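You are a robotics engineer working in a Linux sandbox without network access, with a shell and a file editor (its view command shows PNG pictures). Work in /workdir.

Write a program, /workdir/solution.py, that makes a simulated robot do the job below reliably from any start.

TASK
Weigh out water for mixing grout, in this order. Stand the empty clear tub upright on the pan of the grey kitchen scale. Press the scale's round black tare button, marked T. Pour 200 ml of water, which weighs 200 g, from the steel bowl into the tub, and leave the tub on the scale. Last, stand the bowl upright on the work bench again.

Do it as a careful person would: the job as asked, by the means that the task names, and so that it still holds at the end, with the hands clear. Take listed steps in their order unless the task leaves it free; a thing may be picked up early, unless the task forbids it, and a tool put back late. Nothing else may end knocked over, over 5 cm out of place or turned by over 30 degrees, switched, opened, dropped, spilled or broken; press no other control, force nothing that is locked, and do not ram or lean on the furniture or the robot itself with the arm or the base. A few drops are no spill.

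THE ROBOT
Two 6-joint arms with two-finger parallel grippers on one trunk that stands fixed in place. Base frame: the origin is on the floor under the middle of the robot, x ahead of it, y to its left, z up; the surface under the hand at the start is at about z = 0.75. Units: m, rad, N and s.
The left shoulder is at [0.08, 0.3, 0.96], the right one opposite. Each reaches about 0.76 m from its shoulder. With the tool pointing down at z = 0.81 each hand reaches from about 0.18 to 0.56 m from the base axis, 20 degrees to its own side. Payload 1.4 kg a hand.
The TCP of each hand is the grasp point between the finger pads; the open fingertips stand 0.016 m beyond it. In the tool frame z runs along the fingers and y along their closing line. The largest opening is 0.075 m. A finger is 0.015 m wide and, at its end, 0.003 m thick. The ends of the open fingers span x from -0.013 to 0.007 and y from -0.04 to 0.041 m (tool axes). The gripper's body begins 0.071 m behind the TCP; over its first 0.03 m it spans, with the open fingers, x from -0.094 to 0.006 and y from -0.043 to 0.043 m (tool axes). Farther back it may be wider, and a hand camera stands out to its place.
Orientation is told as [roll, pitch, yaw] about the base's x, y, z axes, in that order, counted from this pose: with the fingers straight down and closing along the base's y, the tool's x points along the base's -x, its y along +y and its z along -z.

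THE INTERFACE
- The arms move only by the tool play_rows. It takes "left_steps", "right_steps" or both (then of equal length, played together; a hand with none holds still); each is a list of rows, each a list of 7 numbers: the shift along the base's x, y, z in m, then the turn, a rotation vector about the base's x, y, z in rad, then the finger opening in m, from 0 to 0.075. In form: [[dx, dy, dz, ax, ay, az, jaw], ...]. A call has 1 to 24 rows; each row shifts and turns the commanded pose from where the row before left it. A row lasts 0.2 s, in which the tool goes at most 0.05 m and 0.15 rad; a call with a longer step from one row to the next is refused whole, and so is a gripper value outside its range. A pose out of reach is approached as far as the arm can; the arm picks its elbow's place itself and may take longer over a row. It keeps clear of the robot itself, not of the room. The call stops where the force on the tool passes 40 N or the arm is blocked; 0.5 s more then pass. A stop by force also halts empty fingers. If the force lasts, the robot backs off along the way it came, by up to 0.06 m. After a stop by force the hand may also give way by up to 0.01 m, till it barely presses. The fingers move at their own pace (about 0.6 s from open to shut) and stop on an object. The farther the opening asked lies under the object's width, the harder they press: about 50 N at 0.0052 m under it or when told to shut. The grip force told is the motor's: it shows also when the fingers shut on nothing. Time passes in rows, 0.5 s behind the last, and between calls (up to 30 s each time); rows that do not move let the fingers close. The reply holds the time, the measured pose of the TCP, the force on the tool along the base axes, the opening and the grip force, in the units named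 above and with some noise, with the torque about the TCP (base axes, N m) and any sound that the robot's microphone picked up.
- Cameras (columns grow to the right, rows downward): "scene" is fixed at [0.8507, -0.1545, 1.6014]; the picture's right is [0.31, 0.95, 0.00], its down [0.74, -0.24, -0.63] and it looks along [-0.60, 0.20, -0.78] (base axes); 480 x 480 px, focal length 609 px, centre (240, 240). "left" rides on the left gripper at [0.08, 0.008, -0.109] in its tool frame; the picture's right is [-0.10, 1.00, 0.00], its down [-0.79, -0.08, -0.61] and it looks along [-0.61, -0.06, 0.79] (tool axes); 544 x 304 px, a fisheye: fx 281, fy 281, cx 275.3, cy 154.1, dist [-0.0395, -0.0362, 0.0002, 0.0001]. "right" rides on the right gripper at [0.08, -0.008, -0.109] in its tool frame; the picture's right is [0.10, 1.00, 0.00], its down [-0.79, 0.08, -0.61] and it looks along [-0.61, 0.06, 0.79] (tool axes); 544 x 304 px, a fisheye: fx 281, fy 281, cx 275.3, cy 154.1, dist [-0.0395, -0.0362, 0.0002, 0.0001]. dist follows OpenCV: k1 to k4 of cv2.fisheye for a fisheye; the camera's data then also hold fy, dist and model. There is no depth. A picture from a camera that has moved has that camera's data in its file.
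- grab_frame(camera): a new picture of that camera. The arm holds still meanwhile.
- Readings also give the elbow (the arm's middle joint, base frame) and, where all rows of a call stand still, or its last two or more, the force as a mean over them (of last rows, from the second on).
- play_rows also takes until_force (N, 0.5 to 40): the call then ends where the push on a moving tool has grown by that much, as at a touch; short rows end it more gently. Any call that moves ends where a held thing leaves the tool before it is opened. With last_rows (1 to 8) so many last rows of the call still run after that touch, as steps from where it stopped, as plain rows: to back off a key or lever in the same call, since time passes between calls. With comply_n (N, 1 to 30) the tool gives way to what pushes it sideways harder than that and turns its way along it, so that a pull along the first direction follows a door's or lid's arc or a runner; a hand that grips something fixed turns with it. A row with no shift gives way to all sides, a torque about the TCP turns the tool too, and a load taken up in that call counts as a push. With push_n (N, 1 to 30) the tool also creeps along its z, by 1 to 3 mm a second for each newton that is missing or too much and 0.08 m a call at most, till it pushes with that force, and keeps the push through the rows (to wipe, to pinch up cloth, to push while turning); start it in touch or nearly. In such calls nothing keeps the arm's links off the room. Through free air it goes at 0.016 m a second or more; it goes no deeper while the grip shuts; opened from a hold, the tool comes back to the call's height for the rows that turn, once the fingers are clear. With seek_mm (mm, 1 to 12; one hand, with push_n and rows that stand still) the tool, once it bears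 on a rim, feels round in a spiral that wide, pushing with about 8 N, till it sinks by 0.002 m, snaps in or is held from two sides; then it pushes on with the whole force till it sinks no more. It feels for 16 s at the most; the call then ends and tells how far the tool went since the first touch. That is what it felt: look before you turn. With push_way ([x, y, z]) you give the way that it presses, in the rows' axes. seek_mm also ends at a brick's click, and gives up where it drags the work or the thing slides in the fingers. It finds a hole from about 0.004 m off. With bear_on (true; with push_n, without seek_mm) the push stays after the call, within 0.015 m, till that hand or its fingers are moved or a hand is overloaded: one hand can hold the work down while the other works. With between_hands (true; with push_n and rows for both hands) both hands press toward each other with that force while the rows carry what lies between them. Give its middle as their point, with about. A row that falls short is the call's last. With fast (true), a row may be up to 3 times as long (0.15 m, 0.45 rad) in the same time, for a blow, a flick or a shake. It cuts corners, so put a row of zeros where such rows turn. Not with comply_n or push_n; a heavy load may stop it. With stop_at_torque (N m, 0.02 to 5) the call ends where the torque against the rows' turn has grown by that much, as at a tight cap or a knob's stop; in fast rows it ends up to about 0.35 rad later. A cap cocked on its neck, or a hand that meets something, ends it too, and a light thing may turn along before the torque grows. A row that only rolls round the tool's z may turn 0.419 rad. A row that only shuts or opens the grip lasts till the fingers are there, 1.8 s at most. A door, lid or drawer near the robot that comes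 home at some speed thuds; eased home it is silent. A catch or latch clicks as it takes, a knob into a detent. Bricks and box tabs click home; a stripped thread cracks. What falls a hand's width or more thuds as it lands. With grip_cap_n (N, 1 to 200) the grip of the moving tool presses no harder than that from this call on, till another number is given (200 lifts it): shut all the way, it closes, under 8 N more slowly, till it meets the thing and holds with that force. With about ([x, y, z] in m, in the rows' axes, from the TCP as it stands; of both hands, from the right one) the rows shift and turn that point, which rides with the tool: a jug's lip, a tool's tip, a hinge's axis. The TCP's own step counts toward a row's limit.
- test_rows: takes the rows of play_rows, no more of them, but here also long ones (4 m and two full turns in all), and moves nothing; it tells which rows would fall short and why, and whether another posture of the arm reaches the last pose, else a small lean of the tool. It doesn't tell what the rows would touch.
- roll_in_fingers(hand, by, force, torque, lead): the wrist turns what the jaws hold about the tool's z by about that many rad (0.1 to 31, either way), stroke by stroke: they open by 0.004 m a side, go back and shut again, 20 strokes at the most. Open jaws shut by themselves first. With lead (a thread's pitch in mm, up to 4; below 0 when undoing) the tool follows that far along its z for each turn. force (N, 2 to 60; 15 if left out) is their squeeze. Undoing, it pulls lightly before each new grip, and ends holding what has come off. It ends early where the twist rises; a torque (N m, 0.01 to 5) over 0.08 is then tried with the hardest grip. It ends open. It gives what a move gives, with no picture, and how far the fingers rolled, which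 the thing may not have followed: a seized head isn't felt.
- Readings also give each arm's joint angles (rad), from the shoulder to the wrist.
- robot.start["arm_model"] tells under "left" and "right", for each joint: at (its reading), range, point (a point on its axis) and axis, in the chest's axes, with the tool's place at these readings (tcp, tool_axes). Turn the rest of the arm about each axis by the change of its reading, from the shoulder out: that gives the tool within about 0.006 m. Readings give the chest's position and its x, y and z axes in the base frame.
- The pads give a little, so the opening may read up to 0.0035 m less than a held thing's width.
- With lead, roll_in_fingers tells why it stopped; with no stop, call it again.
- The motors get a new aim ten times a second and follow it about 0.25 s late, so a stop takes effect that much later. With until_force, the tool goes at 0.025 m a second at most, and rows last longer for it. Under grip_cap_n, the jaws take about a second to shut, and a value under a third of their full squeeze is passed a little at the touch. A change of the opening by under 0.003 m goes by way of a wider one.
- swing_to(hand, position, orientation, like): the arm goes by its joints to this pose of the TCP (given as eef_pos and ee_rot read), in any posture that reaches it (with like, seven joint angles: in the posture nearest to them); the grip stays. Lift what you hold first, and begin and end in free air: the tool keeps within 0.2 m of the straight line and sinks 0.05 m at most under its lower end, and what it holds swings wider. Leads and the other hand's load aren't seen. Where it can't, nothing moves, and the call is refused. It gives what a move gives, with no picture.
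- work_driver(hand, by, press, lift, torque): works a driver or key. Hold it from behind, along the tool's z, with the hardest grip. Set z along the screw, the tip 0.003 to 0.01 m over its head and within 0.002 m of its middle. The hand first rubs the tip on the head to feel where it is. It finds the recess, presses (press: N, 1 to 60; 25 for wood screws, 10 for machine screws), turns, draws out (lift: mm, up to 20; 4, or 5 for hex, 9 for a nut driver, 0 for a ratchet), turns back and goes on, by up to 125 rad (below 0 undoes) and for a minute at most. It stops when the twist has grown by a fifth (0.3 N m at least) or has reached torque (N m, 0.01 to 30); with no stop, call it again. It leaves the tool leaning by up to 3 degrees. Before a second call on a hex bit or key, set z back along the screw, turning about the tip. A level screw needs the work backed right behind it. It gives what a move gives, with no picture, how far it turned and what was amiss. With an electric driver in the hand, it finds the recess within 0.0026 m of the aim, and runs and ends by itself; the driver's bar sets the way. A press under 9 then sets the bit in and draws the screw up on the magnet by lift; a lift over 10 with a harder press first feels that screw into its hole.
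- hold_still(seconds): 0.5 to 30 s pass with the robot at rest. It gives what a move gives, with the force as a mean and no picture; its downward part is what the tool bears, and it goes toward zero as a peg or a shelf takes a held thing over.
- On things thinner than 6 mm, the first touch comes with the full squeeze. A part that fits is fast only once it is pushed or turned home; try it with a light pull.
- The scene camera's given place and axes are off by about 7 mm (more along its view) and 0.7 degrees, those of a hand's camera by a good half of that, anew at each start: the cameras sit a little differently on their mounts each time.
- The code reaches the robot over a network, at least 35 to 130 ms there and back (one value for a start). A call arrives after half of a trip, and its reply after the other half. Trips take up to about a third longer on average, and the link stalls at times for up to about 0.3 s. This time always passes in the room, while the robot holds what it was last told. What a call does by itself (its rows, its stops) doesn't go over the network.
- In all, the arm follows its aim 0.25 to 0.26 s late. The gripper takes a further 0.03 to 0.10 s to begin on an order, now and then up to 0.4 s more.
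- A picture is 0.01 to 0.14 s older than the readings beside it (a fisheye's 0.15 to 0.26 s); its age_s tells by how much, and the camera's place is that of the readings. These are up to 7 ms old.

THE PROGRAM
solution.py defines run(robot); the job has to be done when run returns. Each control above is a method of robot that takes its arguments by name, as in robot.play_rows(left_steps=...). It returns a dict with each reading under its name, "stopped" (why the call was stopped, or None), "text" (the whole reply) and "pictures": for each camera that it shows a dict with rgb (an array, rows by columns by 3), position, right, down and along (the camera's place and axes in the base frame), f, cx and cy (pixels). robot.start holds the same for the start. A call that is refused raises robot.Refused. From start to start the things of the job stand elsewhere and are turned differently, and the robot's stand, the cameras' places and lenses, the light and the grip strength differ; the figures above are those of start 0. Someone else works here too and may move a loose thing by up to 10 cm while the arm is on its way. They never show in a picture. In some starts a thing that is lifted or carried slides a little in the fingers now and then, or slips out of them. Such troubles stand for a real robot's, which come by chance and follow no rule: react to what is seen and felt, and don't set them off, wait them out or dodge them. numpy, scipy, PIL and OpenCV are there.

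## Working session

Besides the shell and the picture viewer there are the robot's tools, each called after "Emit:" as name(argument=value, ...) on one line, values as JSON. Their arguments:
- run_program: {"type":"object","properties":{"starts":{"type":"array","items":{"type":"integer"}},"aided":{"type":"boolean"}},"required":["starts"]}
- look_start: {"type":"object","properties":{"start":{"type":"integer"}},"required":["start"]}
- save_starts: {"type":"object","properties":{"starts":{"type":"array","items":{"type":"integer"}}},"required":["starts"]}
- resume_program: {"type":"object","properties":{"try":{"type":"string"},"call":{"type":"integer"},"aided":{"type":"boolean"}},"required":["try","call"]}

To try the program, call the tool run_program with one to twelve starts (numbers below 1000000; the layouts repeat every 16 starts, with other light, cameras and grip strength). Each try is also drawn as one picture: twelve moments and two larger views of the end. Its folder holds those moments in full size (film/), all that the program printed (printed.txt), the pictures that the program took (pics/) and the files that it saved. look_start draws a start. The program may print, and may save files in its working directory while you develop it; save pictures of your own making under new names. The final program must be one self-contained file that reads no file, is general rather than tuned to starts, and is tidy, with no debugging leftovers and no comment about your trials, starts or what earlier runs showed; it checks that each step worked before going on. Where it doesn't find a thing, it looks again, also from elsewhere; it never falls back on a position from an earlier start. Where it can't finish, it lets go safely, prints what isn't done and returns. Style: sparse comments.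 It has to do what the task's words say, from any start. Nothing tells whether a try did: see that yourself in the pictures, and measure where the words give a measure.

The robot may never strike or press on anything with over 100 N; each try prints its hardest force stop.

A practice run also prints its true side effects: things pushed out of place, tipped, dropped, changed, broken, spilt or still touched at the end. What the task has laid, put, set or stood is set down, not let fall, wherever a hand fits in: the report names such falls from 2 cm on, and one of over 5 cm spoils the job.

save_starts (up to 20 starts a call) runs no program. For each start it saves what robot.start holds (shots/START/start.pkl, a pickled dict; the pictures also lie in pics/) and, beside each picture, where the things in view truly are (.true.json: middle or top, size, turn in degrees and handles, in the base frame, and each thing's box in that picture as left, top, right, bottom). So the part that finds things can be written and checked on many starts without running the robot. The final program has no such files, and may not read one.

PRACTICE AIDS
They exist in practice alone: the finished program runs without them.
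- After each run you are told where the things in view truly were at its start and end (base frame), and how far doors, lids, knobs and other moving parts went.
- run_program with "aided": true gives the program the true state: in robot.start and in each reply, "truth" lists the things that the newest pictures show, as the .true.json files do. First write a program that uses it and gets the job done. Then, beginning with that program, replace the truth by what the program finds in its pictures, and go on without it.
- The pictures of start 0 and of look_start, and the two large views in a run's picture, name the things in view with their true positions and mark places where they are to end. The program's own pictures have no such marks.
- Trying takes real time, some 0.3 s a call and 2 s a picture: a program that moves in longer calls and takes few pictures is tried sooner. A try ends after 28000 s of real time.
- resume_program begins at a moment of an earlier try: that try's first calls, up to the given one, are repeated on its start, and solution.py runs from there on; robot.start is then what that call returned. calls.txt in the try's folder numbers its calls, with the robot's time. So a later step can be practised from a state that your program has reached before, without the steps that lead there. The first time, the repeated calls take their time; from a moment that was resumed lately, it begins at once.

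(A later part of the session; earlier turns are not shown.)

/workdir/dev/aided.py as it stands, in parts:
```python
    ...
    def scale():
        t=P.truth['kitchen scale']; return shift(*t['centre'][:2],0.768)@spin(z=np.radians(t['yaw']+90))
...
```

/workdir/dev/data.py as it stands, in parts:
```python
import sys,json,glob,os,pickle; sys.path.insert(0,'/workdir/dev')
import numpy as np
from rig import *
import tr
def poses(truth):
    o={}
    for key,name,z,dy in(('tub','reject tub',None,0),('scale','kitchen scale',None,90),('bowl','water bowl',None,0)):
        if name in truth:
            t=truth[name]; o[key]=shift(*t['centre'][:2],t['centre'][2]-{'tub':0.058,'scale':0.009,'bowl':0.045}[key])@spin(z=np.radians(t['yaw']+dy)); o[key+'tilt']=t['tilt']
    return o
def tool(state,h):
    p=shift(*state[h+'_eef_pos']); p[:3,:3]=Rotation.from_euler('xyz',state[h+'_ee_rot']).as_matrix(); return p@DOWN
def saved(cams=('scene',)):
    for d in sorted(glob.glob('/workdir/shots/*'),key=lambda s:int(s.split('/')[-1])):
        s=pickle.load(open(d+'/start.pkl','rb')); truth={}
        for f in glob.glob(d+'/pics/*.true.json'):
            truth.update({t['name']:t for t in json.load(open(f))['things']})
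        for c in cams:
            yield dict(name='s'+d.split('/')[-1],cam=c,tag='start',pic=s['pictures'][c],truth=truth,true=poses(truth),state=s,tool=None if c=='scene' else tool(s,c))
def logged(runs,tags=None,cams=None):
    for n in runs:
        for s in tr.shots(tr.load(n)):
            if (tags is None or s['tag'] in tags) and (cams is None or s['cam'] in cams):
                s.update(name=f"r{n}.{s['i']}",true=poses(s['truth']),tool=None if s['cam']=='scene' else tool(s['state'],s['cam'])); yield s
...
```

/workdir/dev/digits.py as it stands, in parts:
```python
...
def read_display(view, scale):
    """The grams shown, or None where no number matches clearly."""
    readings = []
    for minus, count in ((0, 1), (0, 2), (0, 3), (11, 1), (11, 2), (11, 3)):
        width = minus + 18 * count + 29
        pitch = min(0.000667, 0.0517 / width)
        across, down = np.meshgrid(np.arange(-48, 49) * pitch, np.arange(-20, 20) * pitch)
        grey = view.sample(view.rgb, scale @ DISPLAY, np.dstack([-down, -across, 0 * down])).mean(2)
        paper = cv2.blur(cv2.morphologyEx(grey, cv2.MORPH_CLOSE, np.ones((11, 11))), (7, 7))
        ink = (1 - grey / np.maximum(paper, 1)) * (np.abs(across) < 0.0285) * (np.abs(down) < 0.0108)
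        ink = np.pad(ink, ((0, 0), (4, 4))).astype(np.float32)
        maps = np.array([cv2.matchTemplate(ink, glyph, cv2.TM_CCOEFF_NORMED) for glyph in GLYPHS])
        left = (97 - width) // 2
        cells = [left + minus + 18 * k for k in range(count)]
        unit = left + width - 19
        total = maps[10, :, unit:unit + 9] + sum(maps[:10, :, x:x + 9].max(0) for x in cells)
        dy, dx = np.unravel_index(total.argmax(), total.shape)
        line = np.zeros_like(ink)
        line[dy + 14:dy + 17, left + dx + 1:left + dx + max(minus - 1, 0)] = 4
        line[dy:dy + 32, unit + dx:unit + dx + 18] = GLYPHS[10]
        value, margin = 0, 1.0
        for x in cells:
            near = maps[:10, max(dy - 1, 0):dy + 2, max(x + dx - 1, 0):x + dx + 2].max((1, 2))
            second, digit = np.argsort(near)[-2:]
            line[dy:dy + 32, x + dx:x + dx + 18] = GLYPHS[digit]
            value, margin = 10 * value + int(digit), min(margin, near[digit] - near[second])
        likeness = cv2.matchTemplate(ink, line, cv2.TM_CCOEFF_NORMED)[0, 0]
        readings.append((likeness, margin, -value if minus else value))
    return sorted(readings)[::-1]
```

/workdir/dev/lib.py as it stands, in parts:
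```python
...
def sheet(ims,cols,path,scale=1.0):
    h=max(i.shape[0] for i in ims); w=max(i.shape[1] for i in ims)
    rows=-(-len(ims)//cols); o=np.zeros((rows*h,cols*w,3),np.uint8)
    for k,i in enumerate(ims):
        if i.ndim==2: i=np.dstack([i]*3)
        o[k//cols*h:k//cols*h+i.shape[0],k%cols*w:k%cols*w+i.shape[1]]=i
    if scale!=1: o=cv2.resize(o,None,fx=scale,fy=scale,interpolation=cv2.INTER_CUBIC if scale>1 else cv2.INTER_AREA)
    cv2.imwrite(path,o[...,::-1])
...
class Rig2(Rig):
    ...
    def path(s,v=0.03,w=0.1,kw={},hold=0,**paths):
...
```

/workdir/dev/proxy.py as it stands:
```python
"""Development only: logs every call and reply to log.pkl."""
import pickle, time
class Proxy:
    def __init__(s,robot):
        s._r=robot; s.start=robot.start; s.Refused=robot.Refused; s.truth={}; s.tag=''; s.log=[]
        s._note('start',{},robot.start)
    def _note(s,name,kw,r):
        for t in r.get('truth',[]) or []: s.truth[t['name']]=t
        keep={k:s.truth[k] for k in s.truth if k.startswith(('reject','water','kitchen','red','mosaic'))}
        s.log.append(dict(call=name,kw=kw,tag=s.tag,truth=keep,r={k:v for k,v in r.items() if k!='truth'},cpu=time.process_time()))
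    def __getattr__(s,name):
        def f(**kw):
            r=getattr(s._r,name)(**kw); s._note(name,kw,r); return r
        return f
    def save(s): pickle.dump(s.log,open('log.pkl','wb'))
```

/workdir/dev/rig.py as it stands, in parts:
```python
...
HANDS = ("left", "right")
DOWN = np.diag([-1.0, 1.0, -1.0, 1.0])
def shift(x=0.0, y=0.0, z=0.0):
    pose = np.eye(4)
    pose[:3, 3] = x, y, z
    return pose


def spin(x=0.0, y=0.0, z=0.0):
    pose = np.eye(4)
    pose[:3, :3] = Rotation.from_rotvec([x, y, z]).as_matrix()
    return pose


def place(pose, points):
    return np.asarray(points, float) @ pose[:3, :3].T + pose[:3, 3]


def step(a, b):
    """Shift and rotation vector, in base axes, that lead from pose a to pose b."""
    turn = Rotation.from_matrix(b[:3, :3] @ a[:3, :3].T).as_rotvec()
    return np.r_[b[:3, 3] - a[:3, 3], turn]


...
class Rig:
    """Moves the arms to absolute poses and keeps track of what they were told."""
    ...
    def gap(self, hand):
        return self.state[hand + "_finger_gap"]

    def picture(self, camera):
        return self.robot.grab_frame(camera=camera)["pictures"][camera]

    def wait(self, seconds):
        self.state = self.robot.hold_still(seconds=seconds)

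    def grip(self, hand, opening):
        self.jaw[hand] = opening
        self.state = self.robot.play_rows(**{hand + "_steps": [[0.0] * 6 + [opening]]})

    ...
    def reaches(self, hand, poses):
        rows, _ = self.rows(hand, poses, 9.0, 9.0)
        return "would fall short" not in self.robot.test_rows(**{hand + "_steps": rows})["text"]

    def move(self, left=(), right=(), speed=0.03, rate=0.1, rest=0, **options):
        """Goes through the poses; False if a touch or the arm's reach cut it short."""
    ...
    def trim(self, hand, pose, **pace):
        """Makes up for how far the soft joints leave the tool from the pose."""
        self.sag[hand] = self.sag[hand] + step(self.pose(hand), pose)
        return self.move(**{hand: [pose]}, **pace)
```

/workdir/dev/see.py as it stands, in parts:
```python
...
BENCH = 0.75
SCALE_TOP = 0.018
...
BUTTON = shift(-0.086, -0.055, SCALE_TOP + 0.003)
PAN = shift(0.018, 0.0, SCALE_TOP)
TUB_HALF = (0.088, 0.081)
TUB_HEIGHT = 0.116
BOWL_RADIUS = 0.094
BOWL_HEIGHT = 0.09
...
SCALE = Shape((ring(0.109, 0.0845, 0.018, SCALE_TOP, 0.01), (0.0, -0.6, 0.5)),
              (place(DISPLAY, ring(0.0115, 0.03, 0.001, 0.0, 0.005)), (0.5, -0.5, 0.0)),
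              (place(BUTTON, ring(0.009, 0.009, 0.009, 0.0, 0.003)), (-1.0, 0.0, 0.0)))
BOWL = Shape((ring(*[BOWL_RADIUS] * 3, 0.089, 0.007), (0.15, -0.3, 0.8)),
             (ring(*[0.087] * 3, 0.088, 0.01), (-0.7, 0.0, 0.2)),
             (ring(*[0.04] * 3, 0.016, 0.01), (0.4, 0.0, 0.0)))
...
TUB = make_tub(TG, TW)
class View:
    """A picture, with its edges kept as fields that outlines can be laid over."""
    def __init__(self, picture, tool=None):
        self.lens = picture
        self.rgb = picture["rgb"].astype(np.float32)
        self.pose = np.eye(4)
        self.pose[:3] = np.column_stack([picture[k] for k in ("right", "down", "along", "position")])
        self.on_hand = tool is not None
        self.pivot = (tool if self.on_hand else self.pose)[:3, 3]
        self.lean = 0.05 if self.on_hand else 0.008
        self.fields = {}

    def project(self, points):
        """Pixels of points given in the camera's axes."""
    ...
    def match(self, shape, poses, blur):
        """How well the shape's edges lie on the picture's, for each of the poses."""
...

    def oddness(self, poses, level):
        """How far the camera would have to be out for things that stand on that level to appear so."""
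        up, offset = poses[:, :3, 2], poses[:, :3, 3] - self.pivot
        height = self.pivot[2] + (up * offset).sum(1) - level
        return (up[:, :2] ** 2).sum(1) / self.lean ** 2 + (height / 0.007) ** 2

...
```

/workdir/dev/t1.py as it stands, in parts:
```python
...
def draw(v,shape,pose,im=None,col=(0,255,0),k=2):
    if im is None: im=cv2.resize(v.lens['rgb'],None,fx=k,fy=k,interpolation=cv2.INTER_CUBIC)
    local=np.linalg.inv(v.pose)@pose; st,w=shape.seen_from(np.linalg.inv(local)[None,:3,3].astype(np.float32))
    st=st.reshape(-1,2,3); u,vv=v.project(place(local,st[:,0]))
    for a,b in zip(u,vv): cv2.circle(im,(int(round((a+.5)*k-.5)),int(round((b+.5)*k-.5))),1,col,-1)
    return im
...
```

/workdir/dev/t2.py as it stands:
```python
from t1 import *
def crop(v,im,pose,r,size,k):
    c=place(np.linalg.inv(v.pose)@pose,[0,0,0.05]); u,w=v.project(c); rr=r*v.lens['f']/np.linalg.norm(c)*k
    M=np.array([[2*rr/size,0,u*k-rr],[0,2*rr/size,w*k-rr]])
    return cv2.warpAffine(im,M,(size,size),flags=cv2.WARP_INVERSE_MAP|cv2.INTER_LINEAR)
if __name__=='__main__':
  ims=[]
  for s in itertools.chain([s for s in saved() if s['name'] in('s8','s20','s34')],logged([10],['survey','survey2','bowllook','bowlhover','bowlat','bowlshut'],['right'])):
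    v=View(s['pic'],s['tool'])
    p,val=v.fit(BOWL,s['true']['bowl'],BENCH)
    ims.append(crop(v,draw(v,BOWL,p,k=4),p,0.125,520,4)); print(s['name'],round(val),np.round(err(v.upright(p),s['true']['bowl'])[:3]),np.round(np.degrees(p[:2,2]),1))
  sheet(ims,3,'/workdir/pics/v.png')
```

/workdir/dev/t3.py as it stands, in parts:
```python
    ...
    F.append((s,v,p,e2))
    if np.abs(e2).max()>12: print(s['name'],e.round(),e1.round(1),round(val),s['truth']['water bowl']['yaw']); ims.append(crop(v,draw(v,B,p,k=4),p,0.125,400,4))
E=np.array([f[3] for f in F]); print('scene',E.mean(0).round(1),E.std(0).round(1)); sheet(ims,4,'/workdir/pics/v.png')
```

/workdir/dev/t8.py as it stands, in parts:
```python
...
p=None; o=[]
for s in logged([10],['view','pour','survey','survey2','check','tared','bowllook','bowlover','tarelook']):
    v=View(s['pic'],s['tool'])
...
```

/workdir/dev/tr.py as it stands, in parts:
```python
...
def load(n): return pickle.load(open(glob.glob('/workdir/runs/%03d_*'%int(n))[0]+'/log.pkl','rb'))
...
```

```bash
cd /workdir/dev; df -h /workdir | tail -1; du -sh ../runs; cat > t10.py <<'E'
from t2 import *
from scipy.optimize import least_squares
L=tr.load(10)
lab=[0]*16+[15,24,30,54,67,73,95,109,115,132,146,151,169,183,190,205,215,221,238,248,253,269,281,286,300,310,313,322,328,333,345,356,349]
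S=[s for s in logged([10],['pour'],['left'])]
print(repr(L[S[20]['i']]['r']['text']), {k:v for k,v in S[20]['pic'].items() if k in('age_s','t')}, L[S[20]['i']]['r'].keys())
T0=S[0]['tool']; o=[]
R0=tool(S[0]['state'],'right')
for s,g in list(zip(S,lab))[12:]:
    o.append('%.2f %.4f %s %d'%(s['state']['t'],-step(R0,tool(s['state'],'right'))[3]/np.cos(np.radians(15)),s['truth']['water bowl']['tilt'],g))
print(' | '.join(o))
E
python3 t10.py
```

```text
/dev/vda        252G  1.8G   80G   3% /
244M	../runs
'taken' {'age_s': 0.205} dict_keys(['stopped', 'text', 'taken', 'pictures'])
101.50 0.1239 30 0 | 102.70 0.1230 30 0 | 104.30 0.1229 30 0 | 105.20 0.1454 31 0 | 106.40 0.1469 31 15 | 108.10 0.1464 31 24 | 109.10 0.1799 33 30 | 110.20 0.1791 33 54 | 111.90 0.1798 33 67 | 112.70 0.2077 35 73 | 113.90 0.2076 35 95 | 115.50 0.2071 35 109 | 116.40 0.2324 36 115 | 117.50 0.2324 36 132 | 119.20 0.2320 36 146 | 120.10 0.2580 38 151 | 121.20 0.2580 38 169 | 122.90 0.2580 38 183 | 123.90 0.2845 39 190 | 125.10 0.2845 39 205 | 126.70 0.2845 39 215 | 127.60 0.3089 41 221 | 128.80 0.3089 41 238 | 130.40 0.3088 41 248 | 131.30 0.3380 43 253 | 132.40 0.3380 43 269 | 134.10 0.3380 43 281 | 134.90 0.3685 45 286 | 136.10 0.3685 45 300 | 137.70 0.3671 45 310 | 138.60 0.3860 46 313 | 139.80 0.3860 46 322 | 141.40 0.3860 46 328 | 142.30 0.4145 48 333 | 143.40 0.4145 48 345 | 145.10 0.4145 48 356 | 151.60 -0.3281 6 349
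```

```bash
cd /workdir/dev; python3 - <<'E'
s=open('see.py').read()
a=s.index('    def oddness(')
s=s[:a]+'''    def level_with(self, pose, rotation):
        """Where a thing seen at that pose is, given its true rotation: the rest is the camera's error."""
        error = np.eye(4)
        error[:3, :3] = rotation[:3, :3] @ pose[:3, :3].T
        return shift(*self.pivot) @ error @ shift(*-self.pivot) @ pose

    def correct(self, error):
        self.pose, self.pivot = error @ self.pose, place(error, self.pivot)
        self.lean, self.squared = 0.015, True

    def search(self, shape, guesses, floor, count=3):
        """Fits of a standing thing, best first, from the best guesses on a grid: (score, pose as seen)."""

        def oddness(poses):
            up, offset = poses[:, :3, 2], poses[:, :3, 3] - self.pivot
            height = self.pivot[2] + (up * offset).sum(1) - floor(poses)
            return (up[:, :2] ** 2).sum(1) / self.lean ** 2 + (height / 0.007) ** 2

        poses = guesses.reshape(-1, 4, 4).copy()
        poses[:, 2, 3] = floor(poses)
        value = self.match(shape, poses, 0.003).reshape(guesses.shape[:3])
        peaks = np.flatnonzero(value == ndimage.maximum_filter(value, 5))
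        lean = min(self.lean, 0.035)
        fits = [fit(shape, [self], guess, guess, (0.007, 0.007, 0.005, lean, lean, 0.07), oddness)
                for guess in poses[peaks[np.argsort(-value.ravel()[peaks])[:count]]]]
        return sorted(fits, key=lambda found: -found[0])


def offsets(steps):
    poses = np.tile(np.eye(4), (len(steps), 1, 1))
    poses[:, :3, :3] = Rotation.from_rotvec(steps[:, 3:]).as_matrix()
    poses[:, :3, 3] = steps[:, :3]
    return poses


def grid(centre, reach_x, reach_y, turns):
    xs, ys = (centre[k] + np.arange(-reach, reach + 0.004, 0.007) for k, reach in enumerate((reach_x, reach_y)))
    steps = np.stack(np.meshgrid(xs, ys, 0, 0, 0, turns, indexing="ij"), -1)
    return offsets(steps.reshape(-1, 6)).reshape(len(xs), len(ys), -1, 4, 4)


def fit(shape, views, guess, frame, spread, oddness, count=200):
    """Shifts and turns the guess in that frame till the shape lies best on the pictures: (score, pose)."""
    random = np.random.default_rng(0)
    inside = np.linalg.inv(frame) @ guess

    def worth(steps, blur):
        poses = frame @ offsets(steps) @ inside
        return sum(view.match(shape, poses, blur) for view in views) - 20 * np.log1p(oddness(poses) / 20), poses

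    mean, scatter = np.zeros(6), np.diag(np.square(spread))
    for blur in np.geomspace(min(0.6 * spread[0], 0.006), 0.0005, 18):
        tries = random.multivariate_normal(mean, scatter, count)
        best = tries[np.argsort(-worth(tries, blur)[0])[:20]]
        scatter = 0.4 * scatter + 0.6 * (best - mean).T @ (best - mean) / len(best)
        mean = best.mean(0)
    scores, poses = worth(mean[None], 0.0)
    return float(scores[0]), poses[0]


def fit_held(shape, views, expected, tool, give):
    """Like fit, for a thing that may have slid or turned in the fingers by about give (tool axes)."""
    back = np.linalg.inv(expected) @ tool

    def oddness(poses):
        slips = np.linalg.inv(tool) @ poses @ back
        return ((np.c_[slips[:, :3, 3], Rotation.from_matrix(slips[:, :3, :3]).as_rotvec()] / give) ** 2).sum(1)

    guesses = [tool @ spin(y=turn) @ np.linalg.inv(back) for turn in (0.0, -0.25, 0.25)]
    return max((fit(shape, views, guess, tool, np.multiply(give, 0.7), oddness, 400) for guess in guesses),
               key=lambda found: found[0])


def heading(pose):
    return np.arctan2(pose[1, 0], pose[0, 0])


def lean(pose):
    return np.arccos(min(pose[2, 2], 1.0))


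def apart(a, b):
    return np.linalg.norm((a - b)[:2, 3])


def on_bench(poses):
    return np.full(len(poses), BENCH)
'''
s=s.replace("        self.fields = {}\n","        self.squared = False\n        self.fields = {}\n")
open('see.py','w').write(s)
E
cat > job.py <<'E'
import numpy as np
from rig import *
from see import *
from digits import *

TARGET = 200
SURE_SCALE, SURE_TUB, SURE_BOWL = 75, 55, 55
ANY_TURN = np.arange(0, np.pi, np.pi / 20)
TUB_SLIP = (0.02, 0.008, 0.012, 0.08, 0.2, 0.07)
BOWL_SLIP = (0.012, 0.008, 0.01, 0.1, 0.15, 0.07)

# Tool poses. The first ones look from beside the scale; the others are told from the thing they act on.
RIGHT_WATCH = shift(-0.13, -0.21, 0.28) @ spin(z=0.3) @ spin(y=-0.35) @ DOWN
LEFT_WATCH = shift(-0.09, 0.18, 0.22) @ DOWN
READING_POSES = (shift(-0.1, 0.17, 0.13) @ DOWN, LEFT_WATCH,
                 shift(-0.03, 0.22, 0.13) @ DOWN, shift(-0.15, 0.12, 0.17) @ spin(y=-0.2) @ DOWN)
PRESS = spin(y=-0.48) @ spin(z=2.1) @ DOWN @ shift(z=-0.016)


class Stuck(Exception):
    pass


def up(z):
    return shift(z=z)


def standing(pose, z):
    return shift(pose[0, 3], pose[1, 3], z) @ spin(z=heading(pose))


def note(*words):
    pass


class Job:
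    def __init__(self, robot):
        self.rig = Rig(robot)
        self.scale = None
        self.scene_error = None
        self.tub = shift(0.4, 0.25, BENCH)
        self.bowl = shift(0.4, -0.3, BENCH)

    # Looking

    def view(self, camera):
        if camera != "scene":
            return View(self.rig.picture(camera), self.rig.pose(camera))
        view = View(self.rig.picture(camera))
        if self.scene_error is not None:
            view.correct(self.scene_error)
        return view

    def sight_scale(self, view):
        if self.scale is None:
            guesses = grid((0.48, 0.0), 0.2, 0.25, np.arange(-0.6, 0.61, 0.1))
        else:
            guesses = grid(self.scale[:2, 3], 0.12, 0.12, heading(self.scale) + np.arange(-0.5, 0.51, 0.1))
        score, pose = view.search(SCALE, guesses, on_bench)[0]
        note("scale", view, score, pose)
        return pose if score > SURE_SCALE else None

    def look(self, *cameras):
        """New views. The scale is found afresh, and each camera that shows it is squared with that place."""
        views = [self.view(camera) for camera in cameras]
        sights = [(view, pose) for view in views if (pose := self.sight_scale(view)) is not None]
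        if sights:
            turn = spin(z=np.average([heading(pose) for _, pose in sights],
                                     weights=[1 if view.on_hand else 10 for view, _ in sights]))
            spot = np.average([view.level_with(pose, turn)[:2, 3] for view, pose in sights], axis=0,
                              weights=[2 if view.on_hand else 4 if view.squared else 1 for view, _ in sights])
            self.scale = shift(*spot, BENCH) @ turn
        for view, pose in sights:
            error = self.scale @ np.linalg.inv(pose)
            if not view.on_hand:
                self.scene_error = error @ (self.scene_error if view.squared else np.eye(4))
            view.correct(error)
        return views

    def floor(self, poses):
        """Height of what things at these poses stand on: the bench or the scale."""
        spots = place(np.linalg.inv(self.scale), poses[..., :3, 3])
        return BENCH + SCALE_TOP * ((np.abs(spots[..., 0]) < 0.11) & (np.abs(spots[..., 1]) < 0.085))

    def find(self, shape, views, guesses, sure):
        """The pose that the views back most, or None if they are not sure of any."""
        fits = [[(score, view.level_with(pose, spin(z=heading(pose))), view.squared)
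                 for score, pose in view.search(shape, guesses, self.floor, 4)] for view in views]
        groups = [[near[0] for others in fits if (near := [f for f in others if apart(f[1], pose) < 0.03])]
                  for own in fits for _, pose, _ in own]
        noise = 0.6 * sure
        group = max(groups, key=lambda group: sum(max(score - noise, 0) for score, _, _ in group))
        weights = [max(score - noise, 0) for score, _, _ in group]
        note("find", views, [[round(f[0]) for f in own] for own in fits], group)
        if sum(weights) < sure - noise:
            return None
        best = group[np.argmax(weights)][1].copy()
        weights = [weight ** 2 * (1 if squared else 0.2) for weight, (_, _, squared) in zip(weights, group)]
        best[:2, 3] = np.average([pose[:2, 3] for _, pose, _ in group], axis=0, weights=weights)
        return standing(best, self.floor(best))

    def survey(self, shape, around, sure):
        """Looks for a thing from one place after another."""
        turns = ANY_TURN if shape is TUB else [0.0]
        stations = ((0.3, 0.43, 0.32, -0.25), (0.3, 0.12, 0.3, -0.45), (0.4, 0.3, 0.36, -0.1), (0.24, 0.33, 0.26, -0.33))
        for left_x, left_y, right_x, right_y in stations:
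            self.rise()
            self.rig.move(left=[shift(left_x, left_y, 0.98) @ DOWN],
                          right=[shift(right_x, right_y) @ standing(np.eye(4), 1.03) @ spin(z=0.3) @ spin(y=-0.35) @ DOWN], rest=1)
            views = self.look("scene", "left", "right")
            if self.scale is not None:
                pose = self.find(shape, views, grid(around[:2, 3], 0.2, 0.25, turns), sure)
                if pose is not None:
                    return pose
        raise Stuck("the %s can't be found" % ("scale" if self.scale is None else "tub" if shape is TUB else "bowl"))

    def rise(self):
        """Takes both empty hands straight up, clear of everything, and shuts the fingers out of the view."""
        rig = self.rig
        for hand in HANDS:
            rig.sag[hand] = np.zeros(6)
        low = {hand: [up(0.95 - rig.aim[hand][2, 3]) @ rig.aim[hand]] for hand in HANDS if rig.aim[hand][2, 3] < 0.94}
        if low:
            rig.move(**low, speed=0.02)
        rig.jaw = dict.fromkeys(HANDS, 0.0)

    def grams(self, views):
        readings = [read_display(view, self.scale) for view in views]
        note("grams", views, readings)
        likeness, value = max(readings)
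        return value if likeness > LEGIBLE else None

    def hold(self, hand, shape, hold, give, sure, *cameras):
        """The tool's pose as told from the thing it holds, measured anew if the cameras can."""
        views = [view for view in self.look(*cameras) if view.squared]
        if self.rig.gap(hand) < 0.004:
            return None
        if views:
            tool = self.rig.pose(hand)
            score, pose = fit_held(shape, views, tool @ np.linalg.inv(hold), tool, give)
            note("held", views, score, pose, tool @ np.linalg.inv(hold))
            if score > sure:
                return np.linalg.inv(pose) @ tool
        return hold

    # The tub

    def stand_tub(self):
        self.tub = self.survey(TUB, self.tub, SURE_TUB)
        for _ in range(7):
            self.carry_tub()
            self.rise()
            self.rig.move(left=[self.scale @ LEFT_WATCH], right=[self.scale @ RIGHT_WATCH], rest=1)
            views = self.look("scene", "left", "right")
            tub = self.find(TUB, views, grid(self.tub[:2, 3], 0.12, 0.12, ANY_TURN), SURE_TUB)
            self.tub = tub if tub is not None else self.survey(TUB, self.tub, SURE_TUB)
            if apart(self.tub, self.scale @ PAN) < 0.017 and (self.grams(views) or 0) > 50:
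                return
        raise Stuck("the tub doesn't stand on the pan")

    def tub_grip(self):
        """A hold on the wall that faces left, and the tub's pose on the pan with that wall to the left."""
        facing = lambda side: abs((heading(self.tub) + side * np.pi / 2 - 1.4 + np.pi) % (2 * np.pi) - np.pi)
        for side in sorted(range(4), key=facing)[:2]:
            for pitch in (-0.4, -0.15):
                turn = spin(z=(side - 1) * np.pi / 2)
                hold = turn @ shift(0, TUB_HALF[side % 2] - 0.012, TUB_HEIGHT - 0.03) @ spin(x=-0.15) @ spin(y=pitch) @ DOWN
                grasp = self.tub @ hold
                if self.rig.reaches("left", [up(0.11) @ grasp, grasp]):
                    return hold, PAN @ turn.T
        raise Stuck("the tub is out of reach")

    def reach_tub(self):
        rig = self.rig
        for _ in range(5):
            hold, on_pan = self.tub_grip()
            rig.jaw["left"] = 0.075
            rig.move(left=[up(0.11) @ self.tub @ hold, up(0.075) @ self.tub @ hold], right=[self.scale @ RIGHT_WATCH], rest=1)
            tub = self.find(TUB, self.look("scene", "right"), grid(self.tub[:2, 3], 0.13, 0.13, ANY_TURN), SURE_TUB)
            before, self.tub = self.tub, tub if tub is not None else self.survey(TUB, self.tub, SURE_TUB)
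            turned = (heading(self.tub) - heading(before) + np.pi / 4) % (np.pi / 2) - np.pi / 4
            if apart(self.tub, before) < 0.015 and abs(turned) < 0.15 and rig.aim["left"][2, 3] < 0.95:
                hold, on_pan = self.tub_grip()
                rig.move(left=[up(0.065) @ self.tub @ hold, self.tub @ hold], speed=0.012, rest=1)
                return hold, on_pan
            rig.move(left=[up(0.03) @ rig.aim["left"]])
        raise Stuck("the tub doesn't stay where it was seen")

    def carry_tub(self):
        rig = self.rig
        hold, on_pan = self.reach_tub()
        rig.grip("left", 0.0)
        if rig.gap("left") > 0.004:
            lifted = up(0.065) @ standing(self.tub, BENCH) @ hold
            rig.move(left=[lifted], speed=0.012, rest=1)
            rig.trim("left", lifted, speed=0.012, rest=1)
            hold = self.hold("left", TUB, hold, TUB_SLIP, SURE_TUB, "scene", "right")
            if hold is not None:
                rig.move(left=[up(0.065) @ standing(self.tub, BENCH) @ hold, up(0.045) @ self.scale @ on_pan @ hold], speed=0.018, rest=1)
                self.tub = self.scale @ on_pan
                hold = self.hold("left", TUB, hold, TUB_SLIP, SURE_TUB, "scene", "right")
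            if hold is not None:
                self.tub = self.scale @ on_pan
                rig.move(left=[up(0.035) @ self.tub @ hold], speed=0.012, rest=1)
                rig.trim("left", up(0.035) @ self.tub @ hold, speed=0.012)
                rig.sag["left"][2] = 0.0
                rig.move(left=[up(-0.008) @ self.tub @ hold], speed=0.005, rest=1)
        rig.grip("left", 0.06)

    # The tare button

    def tare(self):
        rig = self.rig
        misses = [(0, 0), (0, 0), (-0.006, 0), (0, -0.006), (0, 0.006), (0.005, 0)]
        button = self.scale @ BUTTON
        way_in = [button @ shift(-0.02, -0.04, 0.19) @ spin(y=-0.3) @ spin(z=1.2) @ DOWN, button @ shift(-0.02, 0.03, 0.13) @ PRESS]
        looking = button @ shift(-0.015, 0.05, 0.06) @ PRESS
        rig.move(right=[*way_in, looking], rest=1)
        try:
            for miss in misses:
                view = self.view("right")
                seen = self.sight_scale(view)
                if seen is not None:
                    button = self.scale @ BUTTON
                    button[:2, 3] = (view.level_with(seen, self.scale) @ BUTTON)[:2, 3]
                clicked = self.press(button @ shift(*miss))
                rig.move(right=[up(0.02) @ button @ PRESS, looking], speed=0.015, rest=3)
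                grams = self.grams(self.look("left"))
                if grams is not None and abs(grams) <= 1 or clicked and grams is None:
                    return
            raise Stuck("the scale isn't tared")
        finally:
            rig.sag["right"] = np.zeros(6)
            rig.move(right=way_in[::-1])

    def press(self, button):
        rig = self.rig
        above = up(0.018) @ button @ PRESS
        rig.move(right=[up(0.012) @ above, above], speed=0.012, rest=1)
        rig.sag["right"][:3] += (above - rig.pose("right"))[:3, 3]
        rig.move(right=[up(-0.006) @ above], speed=0.006)
        for depth in (0.001, 0.004, 0.007, 0.011, 0.015):
            rig.move(right=[up(-depth) @ button @ PRESS], speed=0.005)
            if "click" in rig.state["text"]:
                return True
        return False

    # The bowl

    def bowl_grip(self):
        for turn, pitch in ((0.26, -0.65), (0.6, -0.65), (0.6, -0.4), (0.0, -0.65), (0.9, -0.4)):
            hold = shift(0, -0.087, BOWL_HEIGHT - 0.024) @ spin(x=0.17) @ spin(y=pitch) @ DOWN
            bowl = shift(*self.bowl[:3, 3]) @ spin(z=turn)
            if self.rig.reaches("right", [up(0.12) @ bowl @ hold, up(-0.005) @ bowl @ hold]):
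                return bowl, hold
        raise Stuck("the bowl is out of reach")

    def take_bowl(self):
        rig = self.rig
        rig.move(right=[self.scale @ RIGHT_WATCH], rest=1)
        bowl = self.find(BOWL, self.look("scene", "right"), grid(self.bowl[:2, 3], 0.2, 0.25, [0.0]), SURE_BOWL)
        for _ in range(7):
            self.bowl = bowl if bowl is not None else self.survey(BOWL, self.bowl, SURE_BOWL)
            self.bowl, hold = self.bowl_grip()
            rig.jaw["right"] = 0.06
            rig.move(right=[up(0.12) @ self.bowl @ hold, up(0.075) @ self.bowl @ hold], rest=1)
            guesses = grid(self.bowl[:2, 3], 0.13, 0.13, [0.0])
            bowl = self.find(BOWL, [self.view("right"), self.view("scene")], guesses, SURE_BOWL)
            if bowl is not None and apart(bowl, self.bowl) < 0.02:
                self.bowl[:2, 3] = bowl[:2, 3]
                rig.move(right=[up(0.06) @ self.bowl @ hold, self.bowl @ hold], speed=0.01, rest=1)
                rig.grip("right", 0.0)
                if rig.gap("right") > 0.004:
                    return hold
                rig.grip("right", 0.06)
            rig.move(right=[up(0.11) @ self.bowl @ hold], speed=0.02)
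        raise Stuck("the bowl can't be gripped")

    def bring(self, bowl, hold, speed=0.012):
        """Carries the bowl level to that pose."""
        rig = self.rig
        rig.move(right=[bowl @ hold], speed=speed, rate=0.03, rest=1)
        rig.trim("right", bowl @ hold, speed=0.006, rate=0.02, rest=1)
        if rig.gap("right") < 0.004:
            raise Stuck("the bowl slipped out of the fingers")

    def bowl_hold(self, hold):
        hold = self.hold("right", BOWL, hold, BOWL_SLIP, SURE_BOWL, "scene")
        if hold is None:
            raise Stuck("the bowl slipped out of the fingers")
        return hold

    def pouring(self, tilt):
        """The bowl's pose with its lip over the tub; the lip comes down as the bowl tilts."""
        rim = shift(*self.tub[:3, 3]) @ up(TUB_HEIGHT) @ spin(z=heading(self.scale) + 0.26)
        lip = rim @ shift(0, -0.02, max(0.06, 0.135 - 0.11 * tilt))
        return lip @ spin(x=-tilt) @ shift(0, -BOWL_RADIUS, -BOWL_HEIGHT)

    def add_water(self):
        rig = self.rig
        hold = self.take_bowl()
        home = self.bowl
        try:
            self.bring(up(0.045) @ home, hold, 0.006)
            hold = self.bowl_hold(hold)
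            self.bring(up(0.18) @ home, hold)
            self.bring(up(0.01) @ self.pouring(0.0), hold)
            hold = self.bowl_hold(hold)
            self.bring(self.pouring(0.0), hold)
            self.pour(hold)
        finally:
            if rig.gap("right") > 0.004:
                self.bring(up(0.18) @ home, hold)
                self.bring(up(0.04) @ home, hold)
                hold = self.bowl_hold(hold)
                self.bring(up(0.025) @ home, hold, 0.006)
                rig.sag["right"] = np.zeros(6)
                rig.move(right=[up(-0.004) @ home @ hold], speed=0.004, rate=0.015, rest=1)
            rig.grip("right", 0.05)
            self.rise()

    def face_display(self):
        """Takes the left camera to where it reads the display well; gives the scale's pose as it sees it."""
        sights = []
        for pose in READING_POSES:
            self.rig.move(left=[self.scale @ pose], rest=1)
            view = self.view("left")
            seen = self.sight_scale(view)
            if seen is not None:
                likeness, grams = read_display(view, seen)
                note("display", view, likeness, grams)
                if likeness > LEGIBLE + 0.04:
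                    return seen
                sights.append((likeness, pose))
        raise Stuck("the display can't be read")

    def pour(self, hold):
        rig = self.rig
        seen = self.face_display()
        tilt = 0.0

        def tip(to, pace=0.03):
            nonlocal tilt
            between = np.linspace(tilt, to, int(np.ceil(abs(to - tilt) / pace)) + 1)[1:]
            rig.move(right=[self.pouring(angle) @ hold for angle in between] or [self.pouring(to) @ hold], speed=0.02)
            tilt = to

        def weigh():
            for _ in range(3):
                view = self.view("left")
                likeness, grams = read_display(view, seen)
                note("weigh", view, likeness, grams, tilt)
                if likeness > LEGIBLE:
                    return grams
            raise Stuck("the display can't be read")

        try:
            tip(0.3)
            rig.trim("right", self.pouring(tilt) @ hold, speed=0.006, rate=0.02)
            start, jet = weigh(), 0.0
            for _ in range(6):
                past = [(rig.state["t"] - 1.0, start)] * 2
                while tilt < 1.5:
                    grams = weigh()
                    (then, before), now = past[-2], rig.state["t"]
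                    past.append((now, grams))
                    flow = max(grams - before, 0) / (now - then)
                    if grams - jet + 0.7 * flow >= TARGET - 1:
                        break
                    wanted = np.clip((TARGET - grams) / 5, 3.0, 12.0)
                    if grams < start + 2:
                        tip(tilt + (0.025 if start < 100 else 0.006))
                    else:
                        tip(tilt + np.clip(0.0008 * wanted + 0.001 * (wanted - flow), -0.03, 0.016))
                last = tilt
                tip(last - 0.12, 0.06)
                rig.wait(2.0)
                start = weigh()
                if start >= TARGET - 3 or last >= 1.5:
                    break
                jet = np.clip(grams - start, 0, 8)
                tip(last - 0.02)
        finally:
            tip(0.0)


def run(robot):
    job = Job(robot)
    try:
        job.stand_tub()
        job.tare()
        job.add_water()
        job.rig.move(left=[job.scale @ LEFT_WATCH], right=[job.scale @ RIGHT_WATCH], rest=1)
        print("The scale shows", job.grams(job.look("left", "right", "scene")), "g.")
    except Stuck as why:
        print("Not done:", why)
E
python3 - <<'E'
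s=open('/workdir/dev/digits.py').read()
s=s.replace('''        readings.append((likeness, margin, -value if minus else value))
    return sorted(readings)[::-1]
''','''        readings.append((float(likeness) - 3 * max(0.04 - float(margin), 0), -value if minus else value))
    return max(readings)
''').replace('"""The grams shown, or None where no number matches clearly."""','"""How clearly the display shows a number (1 at best), and that number."""').replace("INK =","LEGIBLE = 0.87\nINK =")
open('/workdir/dev/digits.py','w').write(s)
E
cat > main.py <<'E'
"""Development only: runs job.run behind the logging proxy."""
import sys, traceback, numpy as np
import job, see
from proxy import Proxy
def run(robot, body=None):
    P=Proxy(robot)
    def strip(x):
        if isinstance(x,see.View): return 'view:'+x.lens.get('_cam','?')+str(x.lens.get('_i',''))
        if isinstance(x,(list,tuple)): return [strip(y) for y in x]
        return x
    def note(*w): P.log.append(dict(call='note',kw={},tag=w[0],truth=P.log[-1]['truth'],r={},what=strip(w[1:])))
    job.note=note
    try: (body or job.run)(P)
    except Exception: traceback.print_exc()
    finally: P.save()
E
python3 - <<'E'
s=open('/workdir/dev/proxy.py').read()
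s=s.replace("r=getattr(s._r,name)(**kw); s._note(name,kw,r); return r","""import sys
            f=sys._getframe(1); names=[]
            while f is not None:
                if f.f_code.co_filename.endswith('job.py') and f.f_code.co_name not in('run','<listcomp>'): names.append(f.f_code.co_name)
                f=f.f_back
            s.tag='.'.join(names[::-1]) or s.tag
            r=getattr(s._r,name)(**kw)
            for c,p in (r.get('pictures') or {}).items(): p['_cam']=c; p['_i']=len(s.log)
            s._note(name,kw,r); return r""")
open('/workdir/dev/proxy.py','w').write(s)
E
cat > ../solution.py <<'E'
import sys
sys.path.insert(0,'/workdir/dev')
from main import run
E
cat > t11.py <<'E'
from data import *
import job,see,time
from job import *
# offline smoke test on logged pictures
class Fake:
    def __init__(s,st): s.start=st
S=[s for s in logged([10]) if s['tag']!='pour']
job.note=lambda *w: print('   ',w[0],[round(x) if isinstance(x,float) else x for x in w[2:] if not isinstance(x,np.ndarray)][:1])
J=Job(Fake(S[0]['state']))
def at(tag,i=0):
    ss=[s for s in S if s['tag']==tag and s['i']>=i]; d={}
    for s in ss: d.setdefault(s['cam'],s)
    J.rig.state=ss[0]['state']; J.rig.picture=lambda c:d[c]['pic']; return ss[0]['true']
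def e(p,t): return np.round((p-t)[:3,3]*1000),round(np.degrees(lean(p)),1)
t=at('survey'); V=J.look('scene','left','right'); print('scale',e(J.scale,t['scale'])); print('tub',e(J.find(TUB,V,grid((0.4,0.25),0.2,0.25,ANY_TURN),55),t['tub']))
print('bowl',e(J.find(BOWL,V,grid((0.4,-0.3),0.2,0.25,[0.]),55),t['bowl']))
t=at('hover',17); t=at('lifted'); tool=J.rig.pose('left'); h0=np.linalg.inv(t['tub'])@tool
for off in(np.eye(4),shift(0.02,0,0.01)@spin(y=0.25),shift(-0.04,0,0)@spin(y=-0.1)):
    h=J.hold('left',TUB,h0@off,TUB_SLIP,55,'scene'); print('held',e(tool@np.linalg.inv(h),t['tub']),t['tubtilt'])
t=at('over'); tool=J.rig.pose('left'); h=J.hold('left',TUB,h0,TUB_SLIP,55,'scene','right'); print('held',e(tool@np.linalg.inv(h),t['tub']),t['tubtilt'])
t=at('check'); V=J.look('scene','left','right'); print('tub',e(J.find(TUB,V,grid((0.44,-0.05),0.12,0.12,ANY_TURN),55),t['tub']),J.grams(V))
t=at('tarelook'); v=J.view('right'); p=J.sight_scale(v); print('button',e(v.level_with(p,J.scale)@BUTTON,t['scale']@BUTTON))
t=at('bowlhover'); print('bowl',e(J.find(BOWL,[J.view('right'),J.view('scene')],grid((0.35,-0.3),0.13,0.13,[0.]),55),t['bowl']))
t=at('bowlover'); tool=J.rig.pose('right'); h=J.hold('right',BOWL,shift(0,-0.087,BOWL_HEIGHT-0.024)@spin(x=0.17)@spin(y=-0.65)@DOWN,BOWL_SLIP,55,'scene'); print('held',e(tool@np.linalg.inv(h)@up(0.045),t['bowl']@up(0.045)),t['bowltilt'])
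E
python3 t11.py
```

```text
    scale [115]
    scale [115]
    scale [126]
scale (array([4., 8., 0.]), np.float64(0.0))
    find [[[109, 69, 41, 39], [91, 56, 36, 33], [96, 66, 60, 48]]]
tub (array([2., 6., 0.]), np.float64(0.0))
    find [[[104, 37, 29, 24], [42, 42, 39, 36], [115, 41, 35, 29]]]
bowl (array([8., 8., 0.]), np.float64(0.0))
    scale [118]
    held [97]
held (array([ 9., 13.,  5.]), np.float64(0.8)) 2
    scale [119]
    held [93]
held (array([13., 16.,  7.]), np.float64(0.9)) 2
    scale [120]
    held [90]
held (array([15., 18.,  8.]), np.float64(1.0)) 2
    scale [113]
    scale [87]
    held [108]
held (array([ 9., 22.,  1.]), np.float64(9.5)) 4
    scale [115]
    scale [119]
    scale [118]
    find [[[96, 55, 44, 38], [73, 46, 46, 44], [77, 65, 64, 41]]]
    grams [[(0.9285434484481812, 321), (0.9314908981323242, 321), (0.9457493424415588, 321)]]
tub (array([-6.,  6.,  0.]), np.float64(0.0)) 321
    scale [88]
button (array([-9., 11.,  1.]), np.float64(0.0))
    find [[[64, 43, 43, 33], [106, 38, 28, 19]]]
bowl (array([6., 5., 0.]), np.float64(0.0))
    scale [57]
    held [106]
held (array([ 6.,  6., 10.]), np.float64(4.4)) 4
```

```bash
cd /workdir/dev; cat > t12.py <<'E'
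from t2 import *
np.set_printoptions(suppress=True,precision=1)
ims=[]
for s in logged([10],['tarelook','tareabove','pressed','tared'],['right']):
    v=View(s['pic'],s['tool']); t=s['true']['scale']
    sc,p=v.search(SCALE,grid(t[:2,3],0.03,0.03,[-.06,0,.06]),on_bench)[0]
    tip=s['tool']@shift(z=0.016)
    print(s['tag'],round(sc),'seen',((p@BUTTON)-(t@BUTTON))[:3,3]*1000,'levelled',((v.level_with(p,t)@BUTTON)-(t@BUTTON))[:3,3]*1000,'E',np.degrees(step(p,t)[3:]),'tip-true',(tip-t@BUTTON)[:3,3]*1000)
    im=draw(v,SCALE,p,k=3)
    for x in(-0.013,0,0.007):
        u,w=v.project(place(np.linalg.inv(v.pose)@s['tool'],[x,0,0.016])); cv2.circle(im,(int(u*3+1),int(w*3+1)),2,(255,0,0),-1)
    ims.append(im[:700,500:1300])
sheet(ims,2,'/workdir/pics/v.png')
for s in list(saved(('left','right')))[:0]: pass
E
python3 t12.py
```

```text
tarelook 88 seen [-9.8 15.8 -1.2] levelled [-9.1 10.7  1.5] E [-4.   0.1  1.3] tip-true [-15.5  52.6  62.7]
tareabove 73 seen [-6.5 11.4  3. ] levelled [-7.1  8.9  2.5] E [-3.6  0.5  1.4] tip-true [-0.1  1.3 28.5]
pressed 73 seen [-6.8 10.5 -0.4] levelled [-7.3  9.  -1.1] E [-4.8  1.   1.4] tip-true [0.8 1.6 3. ]
tared 90 seen [-9.5 15.3 -0.6] levelled [-9.1 11.2  1.6] E [-3.8  0.4  1.3] tip-true [-16.7  48.3  53.5]
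```

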